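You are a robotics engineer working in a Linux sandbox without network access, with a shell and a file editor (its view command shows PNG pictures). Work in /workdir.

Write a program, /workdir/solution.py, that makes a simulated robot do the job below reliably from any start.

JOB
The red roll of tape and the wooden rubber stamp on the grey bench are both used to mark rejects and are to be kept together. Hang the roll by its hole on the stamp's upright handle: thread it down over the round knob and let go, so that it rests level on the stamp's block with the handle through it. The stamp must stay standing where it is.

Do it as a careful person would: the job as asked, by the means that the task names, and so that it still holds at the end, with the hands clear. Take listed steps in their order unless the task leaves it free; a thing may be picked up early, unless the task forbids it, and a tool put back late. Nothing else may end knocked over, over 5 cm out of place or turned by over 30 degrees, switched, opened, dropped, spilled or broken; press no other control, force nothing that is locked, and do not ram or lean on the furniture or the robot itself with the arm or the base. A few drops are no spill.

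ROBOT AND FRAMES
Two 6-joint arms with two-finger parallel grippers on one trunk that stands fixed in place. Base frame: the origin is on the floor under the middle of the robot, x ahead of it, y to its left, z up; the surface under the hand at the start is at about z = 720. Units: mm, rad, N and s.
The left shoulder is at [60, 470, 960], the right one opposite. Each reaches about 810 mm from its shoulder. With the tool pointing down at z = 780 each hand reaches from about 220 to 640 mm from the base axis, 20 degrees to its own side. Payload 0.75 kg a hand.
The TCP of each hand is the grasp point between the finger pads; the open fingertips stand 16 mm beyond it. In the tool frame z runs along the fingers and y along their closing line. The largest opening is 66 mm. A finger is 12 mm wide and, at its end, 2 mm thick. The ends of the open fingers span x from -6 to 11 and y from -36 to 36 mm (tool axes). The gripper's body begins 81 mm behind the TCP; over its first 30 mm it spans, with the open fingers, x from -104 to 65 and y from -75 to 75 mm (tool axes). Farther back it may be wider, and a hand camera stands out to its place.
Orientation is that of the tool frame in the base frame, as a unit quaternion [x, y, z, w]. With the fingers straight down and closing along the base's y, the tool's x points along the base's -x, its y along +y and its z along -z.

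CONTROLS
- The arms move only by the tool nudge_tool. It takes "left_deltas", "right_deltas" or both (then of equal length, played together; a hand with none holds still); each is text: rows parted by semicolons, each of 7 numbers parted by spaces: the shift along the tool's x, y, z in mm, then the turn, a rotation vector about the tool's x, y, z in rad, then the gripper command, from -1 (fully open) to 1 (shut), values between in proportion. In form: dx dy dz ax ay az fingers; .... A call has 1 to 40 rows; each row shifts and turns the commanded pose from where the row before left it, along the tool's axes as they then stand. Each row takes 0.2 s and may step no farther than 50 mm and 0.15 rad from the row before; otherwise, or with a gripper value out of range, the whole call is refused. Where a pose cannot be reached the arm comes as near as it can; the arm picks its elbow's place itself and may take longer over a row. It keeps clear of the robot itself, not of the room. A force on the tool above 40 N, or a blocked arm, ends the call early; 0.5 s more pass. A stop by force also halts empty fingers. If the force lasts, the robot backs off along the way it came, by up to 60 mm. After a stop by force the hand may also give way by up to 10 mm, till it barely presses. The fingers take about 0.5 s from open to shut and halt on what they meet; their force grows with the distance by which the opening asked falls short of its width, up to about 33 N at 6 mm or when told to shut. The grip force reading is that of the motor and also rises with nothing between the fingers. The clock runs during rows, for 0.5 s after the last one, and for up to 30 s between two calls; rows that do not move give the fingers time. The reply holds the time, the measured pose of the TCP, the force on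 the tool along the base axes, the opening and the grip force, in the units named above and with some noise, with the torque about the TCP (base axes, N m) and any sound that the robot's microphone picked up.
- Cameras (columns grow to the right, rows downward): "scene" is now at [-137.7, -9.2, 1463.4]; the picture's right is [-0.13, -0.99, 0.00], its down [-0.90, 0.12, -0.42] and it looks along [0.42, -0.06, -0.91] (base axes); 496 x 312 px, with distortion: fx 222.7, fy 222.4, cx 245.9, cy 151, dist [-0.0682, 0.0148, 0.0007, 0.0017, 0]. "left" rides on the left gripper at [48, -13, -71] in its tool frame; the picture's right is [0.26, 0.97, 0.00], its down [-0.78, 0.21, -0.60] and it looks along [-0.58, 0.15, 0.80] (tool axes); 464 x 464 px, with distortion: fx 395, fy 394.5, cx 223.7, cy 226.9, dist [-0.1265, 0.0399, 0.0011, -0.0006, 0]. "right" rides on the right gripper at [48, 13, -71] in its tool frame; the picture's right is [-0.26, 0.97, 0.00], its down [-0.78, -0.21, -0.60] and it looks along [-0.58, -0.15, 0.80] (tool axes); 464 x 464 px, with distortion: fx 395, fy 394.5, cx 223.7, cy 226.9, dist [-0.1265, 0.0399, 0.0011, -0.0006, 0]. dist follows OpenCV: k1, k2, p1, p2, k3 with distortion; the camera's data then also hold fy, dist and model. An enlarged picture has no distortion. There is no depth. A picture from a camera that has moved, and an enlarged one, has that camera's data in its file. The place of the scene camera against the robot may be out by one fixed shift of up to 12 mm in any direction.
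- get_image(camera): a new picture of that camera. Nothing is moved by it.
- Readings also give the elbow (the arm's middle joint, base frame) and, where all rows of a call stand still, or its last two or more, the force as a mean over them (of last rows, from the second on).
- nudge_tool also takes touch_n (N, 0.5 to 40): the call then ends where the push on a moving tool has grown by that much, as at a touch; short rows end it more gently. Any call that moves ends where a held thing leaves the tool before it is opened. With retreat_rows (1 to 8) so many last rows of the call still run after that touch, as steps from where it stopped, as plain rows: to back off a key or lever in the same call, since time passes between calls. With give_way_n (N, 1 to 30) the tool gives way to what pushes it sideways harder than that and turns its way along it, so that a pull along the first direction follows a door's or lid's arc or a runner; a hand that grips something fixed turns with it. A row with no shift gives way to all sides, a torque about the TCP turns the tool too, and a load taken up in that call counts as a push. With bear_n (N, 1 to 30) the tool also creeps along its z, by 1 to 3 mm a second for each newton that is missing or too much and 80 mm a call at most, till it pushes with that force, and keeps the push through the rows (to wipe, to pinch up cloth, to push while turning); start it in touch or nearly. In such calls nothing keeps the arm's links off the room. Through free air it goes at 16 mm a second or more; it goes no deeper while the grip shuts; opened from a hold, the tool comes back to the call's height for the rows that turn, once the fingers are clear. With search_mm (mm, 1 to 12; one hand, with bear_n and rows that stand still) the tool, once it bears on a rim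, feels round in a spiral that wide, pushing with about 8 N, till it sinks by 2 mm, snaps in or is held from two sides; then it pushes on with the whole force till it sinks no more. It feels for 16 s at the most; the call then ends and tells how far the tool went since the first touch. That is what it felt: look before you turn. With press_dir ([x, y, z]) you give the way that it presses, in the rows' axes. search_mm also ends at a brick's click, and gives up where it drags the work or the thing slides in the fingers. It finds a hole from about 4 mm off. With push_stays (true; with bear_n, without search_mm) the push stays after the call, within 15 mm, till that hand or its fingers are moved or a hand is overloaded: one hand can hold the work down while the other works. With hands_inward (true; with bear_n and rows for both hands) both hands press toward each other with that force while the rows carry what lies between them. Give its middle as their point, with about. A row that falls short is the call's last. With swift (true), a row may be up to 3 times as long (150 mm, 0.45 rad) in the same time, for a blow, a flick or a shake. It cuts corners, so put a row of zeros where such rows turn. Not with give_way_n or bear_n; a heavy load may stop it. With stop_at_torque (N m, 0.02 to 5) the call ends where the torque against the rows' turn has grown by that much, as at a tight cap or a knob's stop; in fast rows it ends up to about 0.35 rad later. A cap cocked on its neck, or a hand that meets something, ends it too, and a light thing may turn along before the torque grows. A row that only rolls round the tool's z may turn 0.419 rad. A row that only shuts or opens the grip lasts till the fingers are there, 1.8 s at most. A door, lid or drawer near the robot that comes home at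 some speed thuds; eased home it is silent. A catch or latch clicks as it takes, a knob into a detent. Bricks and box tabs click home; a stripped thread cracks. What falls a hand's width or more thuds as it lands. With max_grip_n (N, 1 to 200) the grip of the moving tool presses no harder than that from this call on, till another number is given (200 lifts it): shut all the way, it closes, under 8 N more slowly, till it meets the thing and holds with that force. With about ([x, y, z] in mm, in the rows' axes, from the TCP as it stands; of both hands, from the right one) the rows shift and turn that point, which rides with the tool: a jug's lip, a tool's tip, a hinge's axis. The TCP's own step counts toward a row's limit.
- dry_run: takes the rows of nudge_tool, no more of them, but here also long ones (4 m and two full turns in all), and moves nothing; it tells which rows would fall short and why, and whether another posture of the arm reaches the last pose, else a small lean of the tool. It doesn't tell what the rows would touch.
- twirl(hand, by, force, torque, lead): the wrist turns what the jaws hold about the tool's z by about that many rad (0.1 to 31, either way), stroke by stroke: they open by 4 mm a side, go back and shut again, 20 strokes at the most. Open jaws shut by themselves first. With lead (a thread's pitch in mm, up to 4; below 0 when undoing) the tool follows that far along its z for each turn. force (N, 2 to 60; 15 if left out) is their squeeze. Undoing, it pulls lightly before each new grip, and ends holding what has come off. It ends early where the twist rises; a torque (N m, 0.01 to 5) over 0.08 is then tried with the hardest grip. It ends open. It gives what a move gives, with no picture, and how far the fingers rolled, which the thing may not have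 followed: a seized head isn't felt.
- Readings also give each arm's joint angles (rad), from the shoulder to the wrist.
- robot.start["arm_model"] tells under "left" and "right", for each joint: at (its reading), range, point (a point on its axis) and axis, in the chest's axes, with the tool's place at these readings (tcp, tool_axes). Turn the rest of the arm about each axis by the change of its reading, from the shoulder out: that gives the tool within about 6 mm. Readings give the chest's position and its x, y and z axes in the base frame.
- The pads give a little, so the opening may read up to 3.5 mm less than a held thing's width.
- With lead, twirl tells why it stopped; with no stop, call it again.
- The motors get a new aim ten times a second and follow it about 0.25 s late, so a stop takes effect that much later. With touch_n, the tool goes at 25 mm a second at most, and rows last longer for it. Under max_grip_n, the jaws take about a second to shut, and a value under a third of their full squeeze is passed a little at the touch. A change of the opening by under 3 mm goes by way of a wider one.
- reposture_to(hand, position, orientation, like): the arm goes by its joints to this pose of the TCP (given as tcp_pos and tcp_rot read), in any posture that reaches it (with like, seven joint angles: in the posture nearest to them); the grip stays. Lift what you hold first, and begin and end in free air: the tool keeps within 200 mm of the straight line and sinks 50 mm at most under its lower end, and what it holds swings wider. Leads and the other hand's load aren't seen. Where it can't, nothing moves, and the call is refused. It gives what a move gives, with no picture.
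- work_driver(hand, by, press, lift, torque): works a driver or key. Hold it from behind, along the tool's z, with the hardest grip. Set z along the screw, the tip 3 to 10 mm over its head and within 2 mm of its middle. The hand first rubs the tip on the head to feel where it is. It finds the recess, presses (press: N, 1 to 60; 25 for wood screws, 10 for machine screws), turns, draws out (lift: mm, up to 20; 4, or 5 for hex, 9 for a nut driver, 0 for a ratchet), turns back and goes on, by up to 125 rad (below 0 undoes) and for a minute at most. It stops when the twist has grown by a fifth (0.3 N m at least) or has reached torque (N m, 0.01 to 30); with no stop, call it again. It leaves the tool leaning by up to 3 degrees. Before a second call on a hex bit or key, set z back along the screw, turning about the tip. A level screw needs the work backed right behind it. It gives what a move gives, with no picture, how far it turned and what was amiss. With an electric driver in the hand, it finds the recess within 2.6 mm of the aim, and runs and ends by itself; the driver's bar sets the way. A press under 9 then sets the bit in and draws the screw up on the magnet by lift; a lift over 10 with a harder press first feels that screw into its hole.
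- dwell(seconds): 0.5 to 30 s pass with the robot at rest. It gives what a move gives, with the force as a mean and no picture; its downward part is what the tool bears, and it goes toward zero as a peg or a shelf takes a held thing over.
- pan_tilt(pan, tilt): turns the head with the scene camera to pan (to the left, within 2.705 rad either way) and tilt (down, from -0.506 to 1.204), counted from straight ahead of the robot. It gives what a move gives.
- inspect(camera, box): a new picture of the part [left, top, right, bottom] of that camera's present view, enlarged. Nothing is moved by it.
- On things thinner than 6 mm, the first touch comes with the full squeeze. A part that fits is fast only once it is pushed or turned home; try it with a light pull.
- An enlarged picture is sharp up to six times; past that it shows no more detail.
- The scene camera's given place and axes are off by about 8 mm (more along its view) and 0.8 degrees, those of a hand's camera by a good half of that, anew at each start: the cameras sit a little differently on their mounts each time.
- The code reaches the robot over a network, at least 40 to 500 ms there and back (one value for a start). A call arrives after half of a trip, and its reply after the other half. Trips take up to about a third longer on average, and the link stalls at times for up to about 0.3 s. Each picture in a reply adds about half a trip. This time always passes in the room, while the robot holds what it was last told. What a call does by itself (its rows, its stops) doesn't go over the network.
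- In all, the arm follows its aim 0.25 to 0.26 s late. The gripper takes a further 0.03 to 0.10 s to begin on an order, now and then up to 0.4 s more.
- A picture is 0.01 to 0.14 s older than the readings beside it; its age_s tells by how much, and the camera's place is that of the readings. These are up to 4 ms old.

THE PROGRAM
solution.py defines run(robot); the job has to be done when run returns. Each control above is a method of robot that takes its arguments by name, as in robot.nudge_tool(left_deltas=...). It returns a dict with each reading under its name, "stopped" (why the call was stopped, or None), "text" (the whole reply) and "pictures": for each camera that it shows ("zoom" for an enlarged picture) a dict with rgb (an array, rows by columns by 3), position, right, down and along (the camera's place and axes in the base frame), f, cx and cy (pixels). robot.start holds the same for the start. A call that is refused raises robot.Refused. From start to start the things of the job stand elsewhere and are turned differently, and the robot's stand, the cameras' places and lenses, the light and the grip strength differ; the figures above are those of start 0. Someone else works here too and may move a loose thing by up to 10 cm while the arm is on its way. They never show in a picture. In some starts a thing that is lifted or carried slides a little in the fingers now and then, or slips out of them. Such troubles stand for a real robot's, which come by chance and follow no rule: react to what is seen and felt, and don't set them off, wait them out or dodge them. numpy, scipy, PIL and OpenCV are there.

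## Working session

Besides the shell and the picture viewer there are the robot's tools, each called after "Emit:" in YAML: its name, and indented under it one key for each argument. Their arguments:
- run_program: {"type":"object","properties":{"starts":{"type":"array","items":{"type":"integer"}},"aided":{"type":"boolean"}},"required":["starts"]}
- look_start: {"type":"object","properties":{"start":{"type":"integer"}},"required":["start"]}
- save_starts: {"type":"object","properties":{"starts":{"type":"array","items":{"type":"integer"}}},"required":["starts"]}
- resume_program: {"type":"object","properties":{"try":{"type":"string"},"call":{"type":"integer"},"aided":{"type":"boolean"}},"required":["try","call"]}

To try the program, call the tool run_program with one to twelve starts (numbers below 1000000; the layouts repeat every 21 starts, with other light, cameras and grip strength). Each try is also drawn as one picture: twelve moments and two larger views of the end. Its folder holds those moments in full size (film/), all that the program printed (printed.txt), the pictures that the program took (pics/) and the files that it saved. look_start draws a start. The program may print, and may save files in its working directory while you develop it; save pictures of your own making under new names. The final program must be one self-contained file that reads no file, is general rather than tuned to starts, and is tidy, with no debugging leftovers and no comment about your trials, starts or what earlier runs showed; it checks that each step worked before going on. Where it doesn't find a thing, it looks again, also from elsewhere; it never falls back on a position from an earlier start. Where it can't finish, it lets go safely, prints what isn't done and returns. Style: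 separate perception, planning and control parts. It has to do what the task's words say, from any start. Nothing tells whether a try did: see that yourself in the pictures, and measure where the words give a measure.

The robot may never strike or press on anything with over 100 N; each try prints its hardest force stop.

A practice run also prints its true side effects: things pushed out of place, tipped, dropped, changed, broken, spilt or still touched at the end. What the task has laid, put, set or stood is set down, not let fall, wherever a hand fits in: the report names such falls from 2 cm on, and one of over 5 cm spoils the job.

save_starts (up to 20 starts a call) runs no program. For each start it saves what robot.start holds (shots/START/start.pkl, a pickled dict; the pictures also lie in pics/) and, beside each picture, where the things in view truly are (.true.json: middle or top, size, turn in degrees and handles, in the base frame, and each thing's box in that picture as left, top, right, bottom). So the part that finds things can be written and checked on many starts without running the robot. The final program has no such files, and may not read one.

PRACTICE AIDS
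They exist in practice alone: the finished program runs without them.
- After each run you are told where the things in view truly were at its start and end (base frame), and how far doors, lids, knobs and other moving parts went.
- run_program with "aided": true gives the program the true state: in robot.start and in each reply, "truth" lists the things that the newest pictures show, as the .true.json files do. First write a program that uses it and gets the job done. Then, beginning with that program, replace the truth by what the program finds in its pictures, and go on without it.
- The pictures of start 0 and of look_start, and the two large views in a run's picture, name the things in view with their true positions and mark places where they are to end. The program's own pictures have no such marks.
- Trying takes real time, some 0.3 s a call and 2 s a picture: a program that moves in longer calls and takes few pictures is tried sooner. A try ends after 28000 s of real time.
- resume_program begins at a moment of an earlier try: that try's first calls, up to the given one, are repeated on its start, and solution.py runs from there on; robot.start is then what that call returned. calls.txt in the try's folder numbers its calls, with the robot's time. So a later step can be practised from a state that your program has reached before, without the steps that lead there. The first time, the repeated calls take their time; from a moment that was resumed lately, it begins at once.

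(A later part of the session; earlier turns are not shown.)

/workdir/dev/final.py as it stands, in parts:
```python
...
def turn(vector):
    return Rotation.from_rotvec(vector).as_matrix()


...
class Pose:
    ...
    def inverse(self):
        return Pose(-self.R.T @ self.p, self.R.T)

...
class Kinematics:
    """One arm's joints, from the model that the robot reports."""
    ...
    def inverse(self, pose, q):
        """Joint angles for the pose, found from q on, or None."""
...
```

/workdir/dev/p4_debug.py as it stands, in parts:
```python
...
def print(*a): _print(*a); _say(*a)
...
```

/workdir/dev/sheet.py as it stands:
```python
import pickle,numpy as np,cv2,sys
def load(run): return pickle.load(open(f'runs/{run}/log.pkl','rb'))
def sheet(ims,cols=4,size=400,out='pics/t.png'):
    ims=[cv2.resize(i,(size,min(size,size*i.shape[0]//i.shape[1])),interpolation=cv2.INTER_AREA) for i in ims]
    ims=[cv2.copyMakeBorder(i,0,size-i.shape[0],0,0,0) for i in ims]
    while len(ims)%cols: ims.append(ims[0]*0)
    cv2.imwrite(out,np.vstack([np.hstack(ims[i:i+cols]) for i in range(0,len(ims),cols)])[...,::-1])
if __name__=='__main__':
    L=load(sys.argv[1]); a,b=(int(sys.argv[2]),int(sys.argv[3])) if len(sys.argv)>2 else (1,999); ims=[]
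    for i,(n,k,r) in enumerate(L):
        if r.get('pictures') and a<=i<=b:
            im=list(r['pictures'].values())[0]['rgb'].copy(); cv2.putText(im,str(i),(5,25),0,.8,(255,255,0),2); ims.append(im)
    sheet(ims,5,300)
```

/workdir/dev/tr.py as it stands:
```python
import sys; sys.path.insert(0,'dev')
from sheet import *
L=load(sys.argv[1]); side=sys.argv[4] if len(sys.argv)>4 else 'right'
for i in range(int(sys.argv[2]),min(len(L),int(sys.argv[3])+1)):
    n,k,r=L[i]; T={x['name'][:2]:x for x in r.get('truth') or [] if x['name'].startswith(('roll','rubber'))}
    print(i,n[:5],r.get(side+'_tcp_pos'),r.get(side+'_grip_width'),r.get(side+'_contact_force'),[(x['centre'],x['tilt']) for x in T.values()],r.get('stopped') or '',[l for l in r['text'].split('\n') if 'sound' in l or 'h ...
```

View /workdir/pics/t.png

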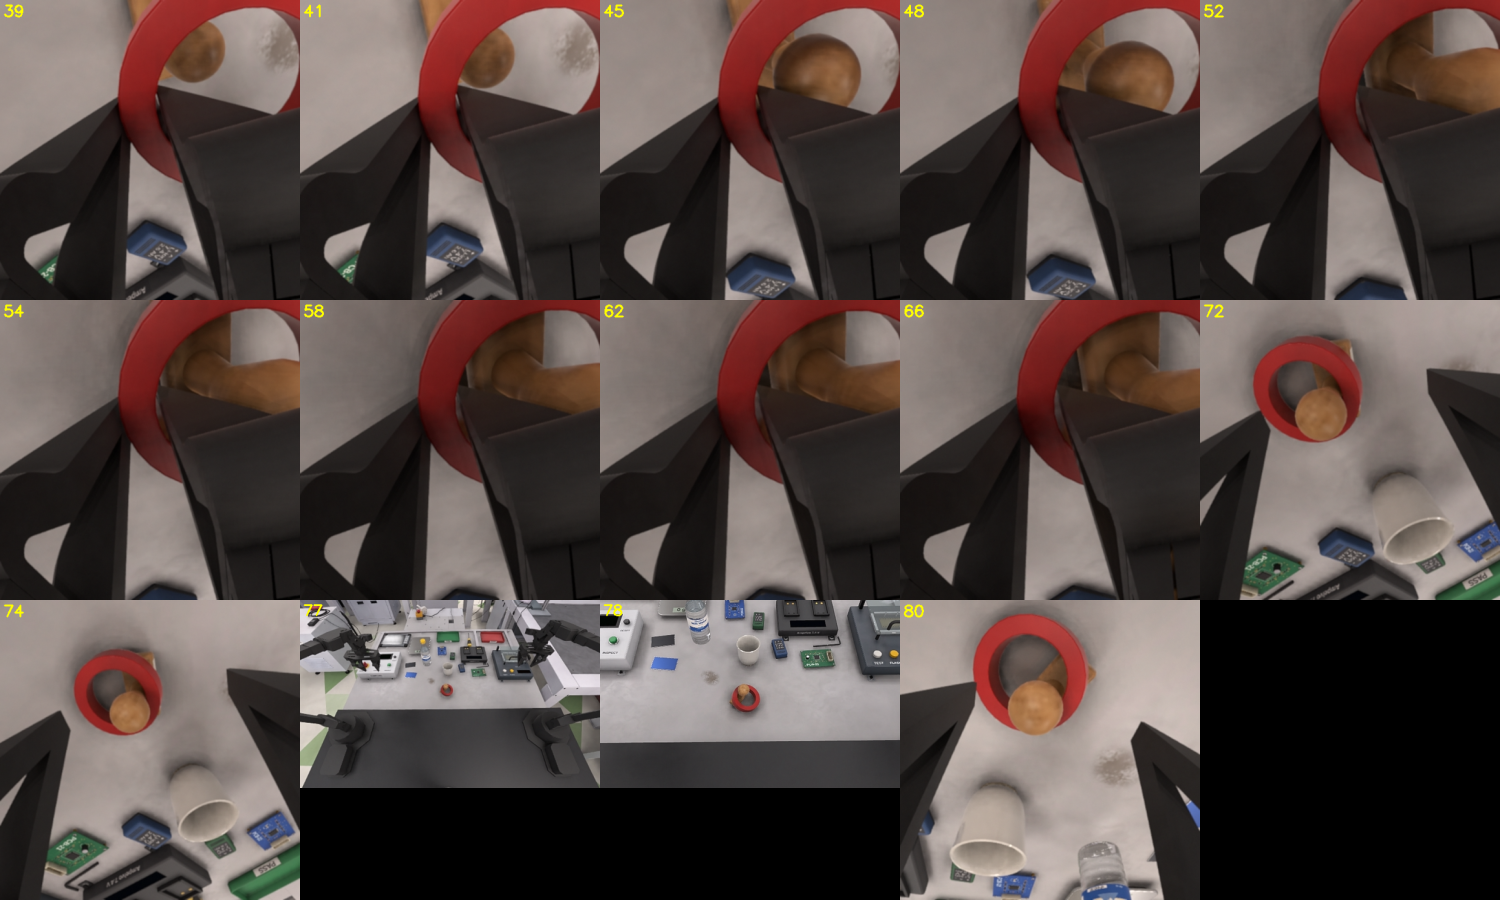

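```bash
cd /workdir; cat runs/009_start3/dbg.txt | cut -c1-170 | grep -v "track roll" | head -150
```

```text
[1 2s] move left [330.1 376.  990. ] err [-1.8  2.2 -0.4] n 1
[2 5s] move right [ 329.9 -376.   990. ] err [-1.4  0.9  0.4] n 1
[5 6s] find roll [ 344.1 -173.   746. ] ax[ 1.6 -0.5] m0.98 o0.91 s0.93 sd4.1/1.1
[5 6s] find stamp [368.9 211.7 744.3] ax[-0.6 -0.1] m1.00 o0.92 s0.92 sd5.0/0.7
[9 14s] move right [ 341.3 -138.8  856.5] err [ 0.7 -1.9 -1.3] n 1
[10 14s] fingers [-2.  -1.4 -0.8]
[10 14s] find roll [ 342.2 -179.8  728.2] ax[0.6 0.3] m0.99 o0.96 s0.99 sd0.3/0.4
[12 18s] move right [ 313.5 -195.8  860. ] err [2.7 0.6 0. ] n 1
[13 20s] move right [ 313.5 -195.8  800.6] err [-0.6 -1.   1.8] n 1
[16 23s] move right [ 314.1 -194.5  764.1] err [-0.3  1.8  0.2] n 2
[19 26s] move right [ 314.1 -193.5  738.7] err [ 0.1 -0.9 -0.7] n 2
[22 30s] move right [ 313.6 -194.9  752.5] err [-0.8 -0.9 -1. ] n 1
[23 30s]    grip [ 1.3 32.8 11.2] [0.1 0. ] w 12.0 Troll [341.0, -178.0, 743.0] 0
[24 32s] move right [ 312.7 -195.6  860. ] err [4.2 0.6 3.1] n 1
[25 34s] move right [315.3 -15.7 837.7] err [-4.2 -1.9 -5.9] n 1
[26 34s]    grip [ 1.  32.6 11.1] [-2.2 -0.5] w 11.6 Troll [337.0, 3.0, 822.0] 3
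[27 37s] move right [315.3 -15.  758. ] err [2.4 2.2 1.5] n 1
[28 37s]    grip [ 1.  32.6 11.1] [-2.2 -0.5] w 11.5 Troll [344.0, 7.0, 749.0] 1
[29 39s] move right [315.3 -15.  736. ] err [0.2 0.3 3.7] n 1
[31 44s] move right [314.3 -12.6 784.7] err [-0.4 -0.3 -5.8] n 1
[32 46s] move right [313.9 -12.9 860. ] err [-2.5 -1.  -0.9] n 1
[34 52s] move right [ 329.9 -376.   990. ] err [-2.5  1.3  3.5] n 1
[35 55s] move left [339.5 235.4 873.6] err [ 0.1 -5.  -0.7] n 1
[36 55s] fingers [ 0.8 -3.6  0.6]
[36 55s] find stamp [353.6 208.5 733. ] ax[1.1 1.6] m0.99 o0.98 s0.99 sd0.7/0.3
[37 61s] move left [331.5 -42.5 850. ] err [ 0.6  1.  -2.5] n 1
[38 61s] find roll [337.9   6.1 727.4] ax[1.4 0.9] m0.96 o0.97 s0.98 sd0.3/0.5
[40 65s] move left [315.4  31.  860. ] err [-1.2  2.5 -4.7] n 1
[41 67s] move left [315.4  31.  800.8] err [3.7 0.8 2. ] n 1
[45 71s] move left [317.6  29.8 764.6] err [ 2.6 -2.8  2. ] n 3
[48 74s] move left [317.7  29.3 764.5] err [ 0.3 -0.7 -0.2] n 2
[51 77s] move left [318.   29.5 739.2] err [ 0.8 -0.3  0.8] n 2
[54 81s] move left [318.7  28.4 754.9] err [-2.2  2.6 -7.2] n 1
[55 81s]    grip [  0.5 -33.3  11.7] [0.9 1.2] w 11.8 Troll [343.0, 10.0, 736.0] 1
[56 84s] move left [317.8  30.8 860. ] err [-0.9 -1.1  2.2] n 1
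[57 89s] move left [389.1 231.1 860. ] err [-0.1 -2.4  2. ] n 1
[58 90s] move left [389.1 231.1 826.9] err [ 0.6 -0.8  3.4] n 1
[59 90s]    grip [  0.5 -33.3  11.7] [0.9 1.2] w 11.4 Troll [357.0, 218.0, 829.0] 18
[59 90s] track stamp [360.2 213.  737.2] ax[-0.5 -0.3] m0.97 o0.96 s0.41 sd0.6/0.3 
[59 90s]    rel [-2.3 -1.3 90.6] 16.9 T rel[-2.5  1.6 92. ] tilt 18 st[357.0, 215.0, 759.0] 0
[61 94s] move left [393.2 231.2 791.5] err [-0.   1.3 -0.3] n 2
[62 94s]    grip [  0.5 -33.3  11.7] [0.9 1.2] w 11.3 Troll [360.0, 221.0, 791.0] 19
[62 94s] track stamp [360.2 213.  736.6] ax[-0.6 -0.3] m0.79 o0.97 s0.44 sd0.6/0.3 
[62 94s]    rel [-2.5  3.  52.5] 17.4 T rel[-3.4  5.8 54. ] tilt 19 st[357.0, 215.0, 759.0] 0
[65 98s] move left [393.  231.7 762.8] err [ 0.8 -0.8 -0.7] n 3
[66 98s]    grip [  0.5 -33.3  11.7] [0.9 1.2] w 11.3 Troll [361.0, 219.0, 762.0] 18
[66 98s] track stamp [359.7 212.8 734.7] ax[-0.   0.2] m0.99 o0.96 s0.32 sd0.5/0.3 
[66 98s]    rel [-0.4  3.5 25.3] 16.9 T rel[-1.2  5.5 25. ] tilt 18 st[357.0, 215.0, 759.0] 0
[67 100s] move left [392.4 231.6 750.9] err [ 0.8 -0.6  0. ] n 1
[68 100s]    grip [  0.6 -33.3  11.7] [0.9 1.2] w 11.3 Troll [360.0, 219.0, 751.0] 18
[68 100s] track stamp None [358.4 210.8 732.7] ax[-0.1  0. ] m0.58 o0.93 s0.28 sd0.4/0.3
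[68 100s]    rel [-0.7  2.6 14.4] 17.0 T rel[-1.7  4.7 14. ] tilt 18 st[357.0, 215.0, 759.0] 0
[70 105s] move left [403.6 237.2 794.1] err [-3.   0.3 -2. ] n 1
[71 106s] move left [400.6 237.5 860. ] err [ 0.5  1.5 -1.5] n 1
[73 109s] move left [356.6 246.3 850. ] err [-0.1  2.6  2.5] n 1
[74 109s] track stamp [361.3 210.3 735.6] ax[-2.  -0.3] m1.00 o0.98 s0.98 sd0.4/0.2 
[74 109s] find roll None
[75 111s] move left [351.7 265.5 890.2] err [ 1.  -0.8  1. ] n 1
[76 111s] track stamp [362.8 209.9 735.1] ax[-1.8 -0.3] m1.00 o0.98 s0.99 sd0.5/0.3 
[76 111s] find roll [435.8 229.7 731.5] ax[-1.9 -0.3] m0.98 o0.97 s0.70 sd0.5/0.7
[76 111s] RESULT [26.7 70.6 -6.1] 0.1 T rel[27.9 69.5 -8. ] tilt 180 st[356.0, 214.0, 759.0] 0
[77 114s] move left [326.1 230.4 863.2] err [ 0.3 -1.6  1.4] n 1
[78 114s] find stamp [359.  213.8 735.4] ax[-1.7 -0.4] m0.99 o0.98 s0.99 sd0.7/0.3
[79 119s] move left [422.7 186.4 850. ] err [ 0.6 -0.1 -0.2] n 1
[80 119s] find roll [427.7 231.3 726.4] ax[0.6 1. ] m0.96 o0.96 s0.98 sd0.3/0.4
[82 125s] move left [459. 250. 860.] err [-0.8 -0.5 -2.3] n 1
[83 127s] move left [459.  250.  799.7] err [ 0.1  0.1 -0.1] n 1
[86 130s] move left [460.8 246.5 762.3] err [-0.8  0.5 -1.2] n 2
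[89 133s] move left [460.3 245.9 737.2] err [-0.3 -1.3 -0.2] n 2
[92 137s] move left [460.  246.6 751.8] err [-6.9  3.4 -6.9] n 1
[93 137s]    grip [  1.  -33.3  11. ] [-2.8  0.3] w 12.3 Troll [423.0, 235.0, 738.0] 176
[94 139s] move left [451.9 251.3 860. ] err [2.3 0.7 2.9] n 1
[95 141s] move left [386.8 233.  860. ] err [0.2 4.8 0.8] n 1
[96 142s] move left [386.8 233.  827.6] err [-0.9 -2.  -0.6] n 1
[97 142s]    grip [  1.1 -33.3  11. ] [-2.8  0.3] w 12.2 Troll [354.0, 217.0, 826.0] 162
[97 142s] track stamp [358.9 211.7 736.6] ax[-0.3 -0.2] m0.93 o0.92 s0.38 sd0.5/0.3 
[97 142s]    rel [ 3.7  1.9 89.2] 16.7 T rel[-3.6  0.1 89. ] tilt 162 st[356.0, 214.0, 759.0] 0
[100 146s] move left [390.9 231.4 829.7] err [-0.4  0.1 -0.5] n 3
[101 146s]    grip [  1.1 -33.3  11. ] [-2.8  0.3] w 12.2 Troll [358.0, 218.0, 829.0] 162
[101 146s] track stamp [358.9 212.  737.6] ax[-0.3 -0.2] m0.99 o0.91 s0.36 sd0.6/0.3 
[101 146s]    rel [ 1.5 -1.9 91.2] 17.0 T rel[-2.1  3.9 92. ] tilt 162 st[356.0, 214.0, 759.0] 0
[104 151s] move left [390.9 231.7 790.8] err [ 0.4  0.6 -0.4] n 3
[105 151s]    grip [  1.1 -33.3  11. ] [-2.8  0.3] w 12.2 Troll [358.0, 219.0, 790.0] 162
[105 151s] track stamp [359.1 211.4 736.1] ax[-0.3 -0.3] m0.89 o0.95 s0.43 sd0.4/0.3 
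[105 151s]    rel [ 2.4 -2.9 53.1] 17.3 T rel[-2.9  4.5 53. ] tilt 162 st[356.0, 214.0, 759.0] 0
[108 156s] move left [390.8 231.4 761. ] err [ 0.8 -1.4 -0.2] n 3
[109 156s]    grip [  1.1 -33.3  11. ] [-2.8  0.3] w 12.2 Troll [359.0, 216.0, 761.0] 162
[109 156s] track stamp [359.4 211.6 735.7] ax[-0.   0.2] m0.99 o0.96 s0.29 sd1.1/0.3 
[109 156s]    rel [-0.5 -1.7 24.7] 17.2 T rel[ 0.1  3.6 24. ] tilt 162 st[356.0, 214.0, 759.0] 0
[111 160s] move left [390.7 232.4 750.7] err [ 0.1  0.5 -1.2] n 2
[112 160s]    grip [  1.1 -33.3  11. ] [-2.8  0.3] w 12.2 Troll [358.0, 218.0, 750.0] 161
[112 160s] track stamp None [359.4 211.6 735.1] ax[-0.  0.] m0.62 o0.93 s0.25 sd0.6/0.3
[112 160s]    rel [ 1.4 -2.8 13. ] 17.0 T rel[-2.1  3.9 13. ] tilt 161 st[356.0, 214.0, 759.0] 0
[114 164s] move left [399.8 243.  792.7] err [-0.   0.9 -1.2] n 1
[115 165s] move left [399.8 243.9 860. ] err [-0.3  0.4  1.7] n 1
[117 168s] move left [350.5 250.5 850. ] err [ 1.6 -1.4  1.2] n 1
[118 168s] track stamp [360.1 211.5 736. ] ax[-1.1 -0.7] m1.00 o0.97 s0.99 sd0.4/0.3 
[118 168s] find roll None
[119 171s] move left [343.1 271.  887.7] err [-1.  -1.9  0.6] n 1
[120 171s] track stamp [361.2 211.6 736.2] ax[-1.  -0.5] m1.00 o0.96 s0.98 sd0.5/0.3 
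[120 171s] find roll None
[121 174s] move left [330.1 376.  990. ] err [0.4 2.6 0.6] n 1
[124 175s] find roll [457.7 207.6 736.6] ax[0.1 0.4] m0.95 o0.92 s0.94 sd4.6/1.1
[124 175s] find stamp [372.  212.3 737.3] ax[-1.4 -0. ] m1.00 o0.94 s0.96 sd5.1/0.7
[125 181s] move left [325.9 231.  864.8] err [-0.6 -0.8 -1.8] n 1
[126 181s] find stamp [356.3 214.2 733.7] ax[-0.4 -1.3] m0.99 o0.98 s0.98 sd0.8/0.4
[127 186s] move left [449.1 168.7 850. ] err [ 0.3  1.  -1.5] n 1
[128 186s] find roll [445.  211.  726.3] ax[0.1 1.4] m0.98 o0.96 s0.99 sd0.3/0.5
[130 190s] move left [418.7 235.8 860. ] err [-2.3 -0.5 -1.2] n 1
[131 191s] move left [418.7 235.8 799.8] err [ 1.6 -1.3  5.4] n 1
[134 195s] move left [422.3 236.6 762.8] err [ 1.   0.  -1.7] n 2
[137 198s] move left [422.9 236.4 737.7] err [-1.5  0.7 -1. ] n 2
[141 202s] move left [422.6 235.6 738.5] err [-2.6  0.8 -0.9] n 3
[144 205s] move left [420.2 236.9 753. ] err [-0.9  0.7  0.6] n 1
[145 205s]    grip [  0.9 -33.3  11.5] [1.2 0.4] w 11.8 Troll [444.0, 216.0, 745.0] 0
[146 208s] move left [420.6 237.2 860. ] err [ 2.1 -0.1  0.1] n 1
[147 212s] move left [387.6 231.  860. ] err [0.6 1.5 1.1] n 1
[148 213s] move left [387.6 231.  827.5] err [-0.2  0.9  1.2] n 1
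[149 213s]    grip [  0.9 -33.2  11.5] [-2.2  0.7] w 11.8 Troll [355.0, 219.0, 828.0] 18
[149 213s] track stamp [357.1 210.3 735.8] ax[-0.2 -0.3] m0.99 o0.95 s0.41 sd0.4/0.2 
[149 213s]    rel [ 4.3 -1.5 91. ] 17.4 T rel[-4.9  3.4 91. ] tilt 18 st[355.0, 213.0, 759.0] 0
[151 217s] move left [389.  230.1 789.6] err [-0.  -0.2 -0.3] n 2
[152 217s]    grip [  0.9 -33.2  11.5] [-2.2  0.7] w 11.6 Troll [356.0, 217.0, 789.0] 18
[152 217s] track stamp [357.9 210.2 735.7] ax[-0.3 -0.3] m0.72 o0.93 s0.42 sd0.4/0.3 
[152 217s]    rel [ 2.2 -1.8 52.1] 17.0 T rel[-2.7  3.1 52. ] tilt 18 st[355.0, 213.0, 759.0] 0
[155 222s] move left [389.8 230.1 761.4] err [ 0.5 -0.5  0.5] n 3
[156 222s]    grip [  0.9 -33.2  11.5] [-2.2  0.7] w 11.6 Troll [358.0, 216.0, 762.0] 18
[156 222s] track stamp [358.6 210.8 735.4] ax[0.1 0.1] m0.97 o0.95 s0.30 sd0.7/0.3 
[156 222s]    rel [ 0.4 -1.9 25. ] 17.3 T rel[-0.7  4.2 25. ] tilt 18 st[355.0, 213.0, 759.0] 0
[159 226s] move left [389.7 231.8 751.1] err [ 0.4  0.6 -0.2] n 3
[160 226s]    grip [  0.9 -33.2  11.5] [-2.2  0.7] w 11.6 Troll [358.0, 217.0, 750.0] 18
[160 226s] track stamp None [358.4 210.3 734.9] ax[-0. -0.] m0.60 o0.92 s0.26 sd0.7/0.3
[160 226s]    rel [ 1.7 -3.1 13.7] 16.7 T rel[-1.5  4.8 13. ] tilt 18 st[355.0, 213.0, 759.0] 0
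[162 230s] move left [398.5 242.1 794.4] err [-0.7  0.8  0.3] n 1
[163 232s] move left [397.8 242.9 860. ] err [0.3 0.6 0.9] n 1
[165 235s] move left [349.3 248.8 850. ] err [-2.5  0.5  1.3] n 1
[166 235s] track stamp [354.6 208.5 737.5] ax[-0.9 -0.7] m0.85 o0.97 s0.77 sd0.6/0.4 
[166 235s] RESULT [-2.4  4.1  7.1] 0.6 T rel[ 1.6 -4.2  9. ] tilt 0 st[351.0, 209.0, 759.0] 0
[166 235s] Done: the roll rests level on the stamp's block, the handle through it.
```

```bash
cd /workdir; cat > dev/leads.py <<'EOF'
import sys; sys.path.insert(0,'dev')
from sheet import load
from final import *
np.set_printoptions(precision=1, suppress=True, linewidth=200)
def leads(run,side):
    L=load(run); st=L[0][2]; K=Kinematics(st,side)
    rd=lambda r:Pose(np.array(r[side+'_tcp_pos']),Rotation.from_quat(r[side+'_tcp_rot']).as_matrix())
    aim=rd(st); q0=K.inverse(aim,K.at); out=[]
    for i,(n,k,r) in enumerate(L):
        if n=='nudge_tool' and side+'_deltas' in k:
            rows=np.array([[float(v) for v in x.split()] for x in k[side+'_deltas'].split(';')])
            for w in rows: aim=aim@Pose(w[:3],turn(w[3:6]))
            j=np.array(r[side+'_joint angles'])[K.JOINTS]
            q=K.inverse(rd(r),j); a=K.inverse(aim,q)
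            out.append((i,len(rows),q,q-q0,a-q,r[side+'_contact_force'],q-j)); q0=q
    return out
if __name__=='__main__':
    for i,n,q,d,l,f,e in leads(sys.argv[1],sys.argv[2]):
        if int(sys.argv[3])<=i<=int(sys.argv[4]): print(i,n,'dq',np.round(d*1e3).astype(int),'lead',l*1e3,f)
EOF
python3 dev/leads.py 009_start0 right 20 72
```

```text
21 14 dq [  775  1161 -1268   -54   135   792] lead [ -0.8   8.  -14.1   8.3   5.1  -1.5] [-13.2, -25.7, -1.3]
23 10 dq [-473 -585 1034   78 -462  522] lead [ -6.3 -27.4  11.2   3.1   1.8  -3.2] [11.7, 10.4, -3.0]
25 3 dq [-1 -1  1  1  3  5] lead [ -5.1 -26.   10.1   2.   -1.1  -8.7] [4.1, 3.0, -5.1]
26 4 dq [-116 -157  215  -45  -69  -74] lead [ -1.4 -20.   10.5  -4.4  -8.4  -0.4] [12.7, 7.6, -3.2]
27 3 dq [   8  153   48   -9 -201   19] lead [  1.   15.4   9.9  -1.  -10.6  -2.4] [3.8, 2.0, 5.9]
29 5 dq [ -14  108   -8   15 -106  -31] lead [  0.3  12.8  -4.4 -13.4  -6.3  11.7] [-9.6, -4.6, 5.3]
31 4 dq [ 14  70  -1 -21 -68  33] lead [ 0.4 13.6 -5.2 -6.  -4.1  9.8] [-8.3, -6.0, 6.1]
33 3 dq [ 1  1 -4 -4  2 11] lead [-0.6 12.5 -1.  -2.2 -6.3 -1.6] [-9.3, -6.0, 4.8]
34 3 dq [  2 -41   0  -2  44   8] lead [ -2.3 -25.5  13.2   2.    1.   -5.7] [10.2, 5.0, -10.3]
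36 6 dq [   2 -278  -47   16  319  -17] lead [ -4.  -19.7  -9.    0.7   5.2  -6.3] [-0.7, -1.1, -9.5]
37 10 dq [ 470  406 -610   24  -61 -201] lead [ 4.8  2.3 -3.8 10.3 -3.6 -7.4] [-9.8, -15.4, 0.1]
38 2 dq [  5  32  43   9 -96  -5] lead [ 4.  10.4  2.7 12.8 -6.3 -6.1] [3.5, 3.1, 5.4]
40 2 dq [  5  18 -38  -1  27   6] lead [ 3.9  9.9 -9.7 11.9 -4.3 -5.6] [-8.3, -15.1, 1.2]
42 7 dq [   1   75   22    6 -105  -11] lead [  2.6   7.4   5.8  16.4  -3.9 -11.5] [2.0, 3.5, 4.2]
43 2 dq [-1 -1  2  1 14 -2] lead [ -2.6 -30.2   2.8  16.   -1.8  -9.3] [2.1, 4.5, -7.0]
44 2 dq [ -6   0 -13  12  -4  -5] lead [  3.2 -31.4  -0.2   3.9 -12.    2. ] [-1.9, -3.2, -6.3]
46 2 dq [  5   0  16 -16  -6  15] lead [  4.2 -32.   10.    7.1  -8.1  -6.1] [9.8, 14.6, -7.2]
47 2 dq [  1  -1  -5   5   4 -19] lead [  4.1 -32.   -7.3   9.5  -0.2  -1.1] [-0.8, -1.1, -7.9]
49 5 dq [ -4  50   2  -3 -59  13] lead [ 0.5  7.9 -7.5 15.9 -5.6 -9.3] [-9.3, -14.0, 4.8]
50 2 dq [  5   8  -5   8   5 -20] lead [ 3.6  3.8 -2.9 13.9 -0.1 -9.4] [-8.9, -15.8, 4.4]
51 2 dq [-7 -2  2  0 -2  1] lead [  1.9 -34.3  11.3   8.1  -8.1   1.3] [7.5, 13.3, -6.8]
53 2 dq [ -1  14 -17  15   3 -37] lead [ 1.   4.5 -7.2 10.1  1.6 -4.3] [-8.5, -10.8, 5.1]
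55 3 dq [  0  19 -13  -8 -17  12] lead [ 1.  12.2  0.3 10.3 -9.4 -2.4] [-6.2, -11.6, 8.3]
56 2 dq [-2  1  2  8 -8 -6] lead [ 2.6 18.9 21.9  9.9 -4.7 -6.6] [6.2, 10.1, 11.3]
57 2 dq [ 1 -4 10 -4 -3  6] lead [ 7.2 29.5 17.4  5.7 10.6 -5. ] [7.7, 10.9, 14.2]
59 2 dq [  6   7 -19 -27  30  44] lead [ 7.  33.8  7.  12.5 -5.1 -4. ] [-5.3, -12.5, 17.8]
60 2 dq [ -3   0  10  18 -28 -11] lead [ 9.5 38.2 18.9  5.5 -1.3  8.5] [4.9, 5.3, 19.4]
61 2 dq [  4   3  -9 -18  12  28] lead [ 8.  39.6  7.5  8.6  6.9 -6.6] [-7.5, -14.7, 19.2]
63 3 dq [  11   55 -148  -42  223   76] lead [10.5 40.  11.7 14.6  2.8 -9.5] [-7.2, -16.2, 19.0]
64 2 dq [ -1  -1   6   6 -10  -8] lead [ 13.6  41.8  25.8  18.7   0.5 -10.2] [10.7, 12.2, 20.0]
65 2 dq [ 1 -2  3  2  0  6] lead [15.7 45.2  5.1 17.3 14.6 -4.9] [-0.4, -9.7, 18.6]
67 3 dq [ 1  0  3  0 -4  5] lead [ 15.   45.3   2.5  17.3  19.  -10.1] [6.8, 10.5, -1.3]
68 6 dq [  17 -115  169   -5  -62   21] lead [  -3.    15.2 -102.1   25.3  139.7  -34.6] [8.8, 14.4, -8.1]
69 5 dq [   3 -195   -9    8  205   -9] lead [  -5.6   48.8 -161.3   20.8  148.3  -31.2] [-0.3, -1.9, -8.1]
70 3 dq [ 0 -3 -3  4  3 -2] lead [  -5.6   51.8 -158.4   16.9  145.5  -29.2] [-0.2, -2.7, -7.8]
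71 4 dq [  51  204 -316  -20  108   55] lead [  -4.8  106.9 -198.4   26.1  167.1  -30.6] [-9.9, -20.4, 0.3]
```

```bash
cd /workdir; python3 - <<'EOF'
import sys; sys.path.insert(0,'dev')
from sheet import load
L=load('009_start0')
for i in (65,67,68): print(i,L[i][1],'\n',L[i][2]['text'][:900],'\n')
EOF
python3 dev/tr.py 009_start3 66 74 left | cut -c1-200;python3 dev/tr.py 009_start3 111 118 left | cut -c1-200; python3 dev/tr.py 009_start3 159 166 left | cut -c1-200; python3 dev/leads.py 009_start3 left 56 73
```

```text
65 {'right_deltas': '1.25250 4.17972 -2.95359 -0.00242 0.00026 0.00821 1.00000;0.00000 0.00000 0.00000 0.00000 0.00000 0.00000 1.00000'} 
 clock: 84.3
left_tcp_pos: [326.3, 376.8, 992.1]
left_tcp_rot: [-0.002, 1.0, -0.008, 0.006]
left_contact_force: [1.5, 0.3, -0.1]
left_ft_torque: [0.01, 0.01, -0.02]
left_grip_width: 66.1
left_finger_force: 0.2
left_joint angles: [0.33, -0.236, 0.0, 2.054, 0.012, 1.306, 0.328]
left_elbow: [49.0, 475.0, 1264.2]
right_tcp_pos: [356.1, 4.0, 750.8]
right_tcp_rot: [0.217, 0.971, 0.094, 0.039]
right_contact_force: [-0.4, -9.7, 18.6]
right_ft_torque: [0.63, -0.27, -0.07]
right_grip_width: 12.2
right_finger_force: 33.0
right_joint angles: [1.016, 0.866, 0.0, 1.281, -0.014, 0.794, 1.464]
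right_elbow: [202.8, -240.8, 1109.4]
right joints allow a turn about the tool's z of: [1.571, -4.538]
chest position: [-0.1, 0.0, 960.1]
chest axes: [[1.0, 0.0, 0.0002], [0.0, 1.0, 0.0001], [-0.0002, -0.0001, 1.0]]
head pan, tilt: [0.002, 1.002] 

67 {'right_deltas': '0.00000 0.00000 0.00000 0.00000 0.00000 0.00000 0.47879;0.00000 0.00000 0.00000 0.00000 0.00000 0.00000 0.47879;0.00000 0.00000 0.00000 0.00000 0.00000 0.00000 0.47879'} 
 clock: 86.8
left_tcp_pos: [326.3, 376.8, 992.1]
left_tcp_rot: [-0.002, 1.0, -0.008, 0.006]
left_contact_force: [1.6, -0.3, -0.5]
left_mean force: [1.24, -0.41, -0.4]
left_ft_torque: [0.01, 0.02, 0.0]
left_grip_width: 66.1
left_finger_force: 0.0
left_joint angles: [0.33, -0.236, 0.0, 2.054, 0.012, 1.306, 0.328]
left_elbow: [49.0, 475.0, 1264.2]
right_tcp_pos: [355.7, 4.2, 750.3]
right_tcp_rot: [0.219, 0.97, 0.095, 0.039]
right_contact_force: [6.8, 10.5, -1.3]
right_mean force: [6.14, 10.06, -0.39]
right_ft_torque: [-0.31, 0.25, -0.02]
right_grip_width: 17.2
right_finger_force: 0.1
right_joint angles: [1.018, 0.864, 0.0, 1.286, -0.016, 0.787, 1.471]
right_elbow: [200.1, -242.8, 1111.7]
right hand out of reach, approached as far as the arm can: row 1 (row 1: the arm can't take that pose from this posture; short by 0.0 mm and 0.07 rad)
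right joints allow a turn about the tool's z of: [1.571, 

68 {'right_deltas': '-0.29365 4.01653 -23.22757 -0.02196 -0.00125 -0.00001 0.47879;-0.04640 -0.03138 -8.94786 -0.00002 0.00016 -0.00016 0.47879;-0.04419 -0.02745 -8.94594 -0.00002 0.00017 -0.00017 0.47879;-0.04200 -0.02351 -8.94422 -0.00003 0.00018 -0.00019 0.47879;-0.03983 -0.01956 -8.94269 -0.00003 0.00019 -0.00020 0.47879;0.00000 0.00000 0.00000 0.00000 0.00000 0.00000 0.47879'} 
 clock: 88.7
left_tcp_pos: [326.3, 376.8, 992.2]
left_tcp_rot: [-0.002, 1.0, -0.008, 0.006]
left_contact_force: [1.3, 0.0, -0.1]
left_ft_torque: [0.02, -0.01, 0.01]
left_grip_width: 66.1
left_finger_force: 0.1
left_joint angles: [0.33, -0.236, 0.0, 2.054, 0.012, 1.306, 0.328]
left_elbow: [49.0, 475.0, 1264.2]
right_tcp_pos: [334.5, -14.0, 766.9]
right_tcp_rot: [0.219, 0.97, 0.099, 0.04]
right_contact_force: [8.8, 14.4, -8.1]
right_ft_torque: [0.3, -0.11, -0.01]
right_grip_width: 17.2
right_finger_force: 0.0
right_joint angles: [1.035, 0.749, 0.0, 1.454, -0.023, 0.726, 1.492]
right_elbow: [186.0, -259.3, 1139.1]
right joints allow a turn about the tool's z of: [1.571, -4.538]
chest position: [0.1, 0.1, 960.1]
chest axes: [[1.0, 0.0, 0.0], [0.0, 1.0, 0.0], [0.0, 0.0, 1.0]]
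head pan, tilt: [0.002, 1.002] 

66 get_i None None None [([361.0, 219.0, 762.0], 18), ([357.0, 215.0, 759.0], 0)]  
67 nudge [393.2, 231.0, 750.9] 11.3 [-6.5, 4.8, 5.7] [([360.0, 219.0, 751.0], 18), ([357.0, 215.0, 759.0], 0)]  
68 get_i None None None [([360.0, 219.0, 751.0], 18), ([357.0, 215.0, 759.0], 0)]  
69 nudge [393.3, 230.7, 750.8] 16.8 [-6.1, 3.8, 3.8] [([360.0, 218.0, 747.0], 2), ([357.0, 215.0, 759.0], 0)]  
70 nudge [400.6, 237.5, 792.1] 16.8 [-0.7, -0.5, -9.6] [([368.0, 225.0, 788.0], 2), ([359.0, 216.0, 760.0], 3)]  
71 nudge [401.1, 239.0, 858.5] 16.8 [0.7, -1.7, -8.9] [([369.0, 226.0, 854.0], 2), ([357.0, 215.0, 759.0], 0)]  
72 nudge [402.0, 239.1, 860.3] 65.7 [-0.4, 0.7, -8.9] [([430.0, 231.0, 731.0], 177), ([356.0, 214.0, 759.0], 0)]  
73 nudge [356.5, 248.9, 852.5] 65.7 [14.0, -6.4, -5.7] [([429.0, 231.0, 729.0], 180), ([356.0, 214.0, 759.0], 0)]  
74 get_i None None None [([429.0, 231.0, 729.0], 180), ([356.0, 214.0, 759.0], 0)]  
111 nudge [390.8, 232.9, 749.5] 12.2 [10.8, -6.8, -8.1] [([358.0, 218.0, 750.0], 161), ([356.0, 214.0, 759.0], 0)]  
112 get_i None None None [([358.0, 218.0, 750.0], 161), ([356.0, 214.0, 759.0], 0)]  
113 nudge [391.0, 233.2, 749.7] 17.3 [6.8, -3.8, -7.2] [([359.0, 218.0, 746.0], 179), ([356.0, 214.0, 759.0], 0)]  
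114 nudge [399.8, 243.9, 791.5] 17.3 [-0.5, -1.0, -10.5] [([368.0, 229.0, 788.0], 179), ([360.0, 217.0, 760.0], 8)]  
115 nudge [399.5, 244.3, 861.7] 17.3 [0.6, 0.5, -10.1] [([369.0, 229.0, 857.0], 178), ([356.0, 214.0, 759.0], 0)]  
116 nudge [399.7, 243.3, 863.2] 65.9 [0.4, 0.7, -9.2] [([446.0, 212.0, 729.0], 0), ([355.0, 213.0, 759.0], 0)]  
117 nudge [352.1, 249.1, 851.2] 65.9 [14.9, -5.4, -5.3] [([446.0, 212.0, 729.0], 0), ([355.0, 213.0, 759.0], 0)]  
118 get_i None None None [([446.0, 212.0, 729.0], 0), ([355.0, 213.0, 759.0], 0)]  
159 nudge [390.1, 232.4, 750.9] 11.6 [12.9, -7.1, -6.7] [([357.0, 217.0, 750.0], 18), ([355.0, 213.0, 759.0], 0)]  
160 get_i None None None [([358.0, 217.0, 750.0], 18), ([355.0, 213.0, 759.0], 0)]  
161 nudge [390.1, 232.9, 751.2] 16.9 [8.6, -5.4, -7.3] [([357.0, 218.0, 746.0], 0), ([355.0, 213.0, 759.0], 0)]  
162 nudge [397.8, 242.9, 794.7] 17.2 [-0.7, -0.7, -9.1] [([365.0, 228.0, 786.0], 3), ([359.0, 215.0, 760.0], 7)]  
163 nudge [398.1, 243.5, 860.9] 17.2 [0.9, -0.8, -10.4] [([367.0, 228.0, 852.0], 4), ([355.0, 213.0, 759.0], 0)]  
164 nudge [399.1, 243.5, 862.7] 65.8 [7.7, -3.7, -6.3] [([349.0, 205.0, 746.0], 0), ([351.0, 209.0, 759.0], 0)]  
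165 nudge [346.8, 249.3, 851.3] 65.8 [14.0, -5.6, -4.7] [([349.0, 205.0, 746.0], 0), ([351.0, 209.0, 759.0], 0)]  
166 get_i None None None [([349.0, 205.0, 746.0], 0), ([351.0, 209.0, 759.0], 0)]  
56 6 dq [   1 -190  -65   -9  251   17] lead [  4.1 -28.7 -12.3  -0.1  -0.1   3.1] [0.1, -0.3, -8.8]
57 22 dq [ -533  -213   417   262   -23 -2651] lead [ -0.6 -28.2   9.2  -3.8  -5.4   2.4] [14.6, -7.6, -6.1]
58 3 dq [ -1  54  31   5 -86 -22] lead [ -1.7  15.6  10.1  -3.7 -15.2  -0.6] [2.3, -0.8, 5.7]
60 6 dq [ -2  96   0  11 -87 -45] lead [ -4.5  11.8 -10.   -3.6  -0.6  -2.6] [-11.2, 6.5, 4.5]
61 2 dq [-7 -1 -5  3 20 -6] lead [ -0.1 -26.5  -8.8  -6.5   1.9   1.9] [-1.1, 0.0, -9.4]
63 5 dq [  5  57   7  18 -73 -14] lead [ 4.  12.7 -8.4 -6.8 -5.4  1.6] [-10.0, 6.4, 6.3]
64 2 dq [-1  0  0 -2 -4 -5] lead [ -3.   15.9  -8.2 -12.2  -0.9   6.2] [-5.8, 1.4, 5.1]
65 2 dq [ 1  6 -3 -3  2  7] lead [ -4.7  13.2  -5.3 -10.9   5.5   5.4] [-6.6, 2.0, 4.6]
67 3 dq [  0  26  -1   8 -22 -11] lead [ 0.5 10.8 -3.3 -5.  -5.5  0.7] [-6.5, 4.8, 5.7]
69 3 dq [ 1  1 -1  0  0  1] lead [-0.  10.1 -2.2 -5.1 -5.7  0.2] [-6.1, 3.8, 3.8]
70 6 dq [-22 -81 -24 -29 113  27] lead [ -7.2 -27.3  -9.7 -11.4   2.7   7. ] [-0.7, -0.5, -9.6]
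71 4 dq [  -5 -129  -37  -23  159   58] lead [  3.4 -29.2 -12.8 -13.5   6.4   9.3] [0.7, -1.7, -8.9]
72 3 dq [ 1 -1 -5 -5  6  5] lead [  2.8 -27.8  -7.3  -8.8   0.7   4.8] [-0.4, 0.7, -8.9]
73 3 dq [  30 -112  219   18 -116   -9] lead [  7.3 -16.8  -5.1  -4.9   0.5   3.3] [14.0, -6.4, -5.7]
```

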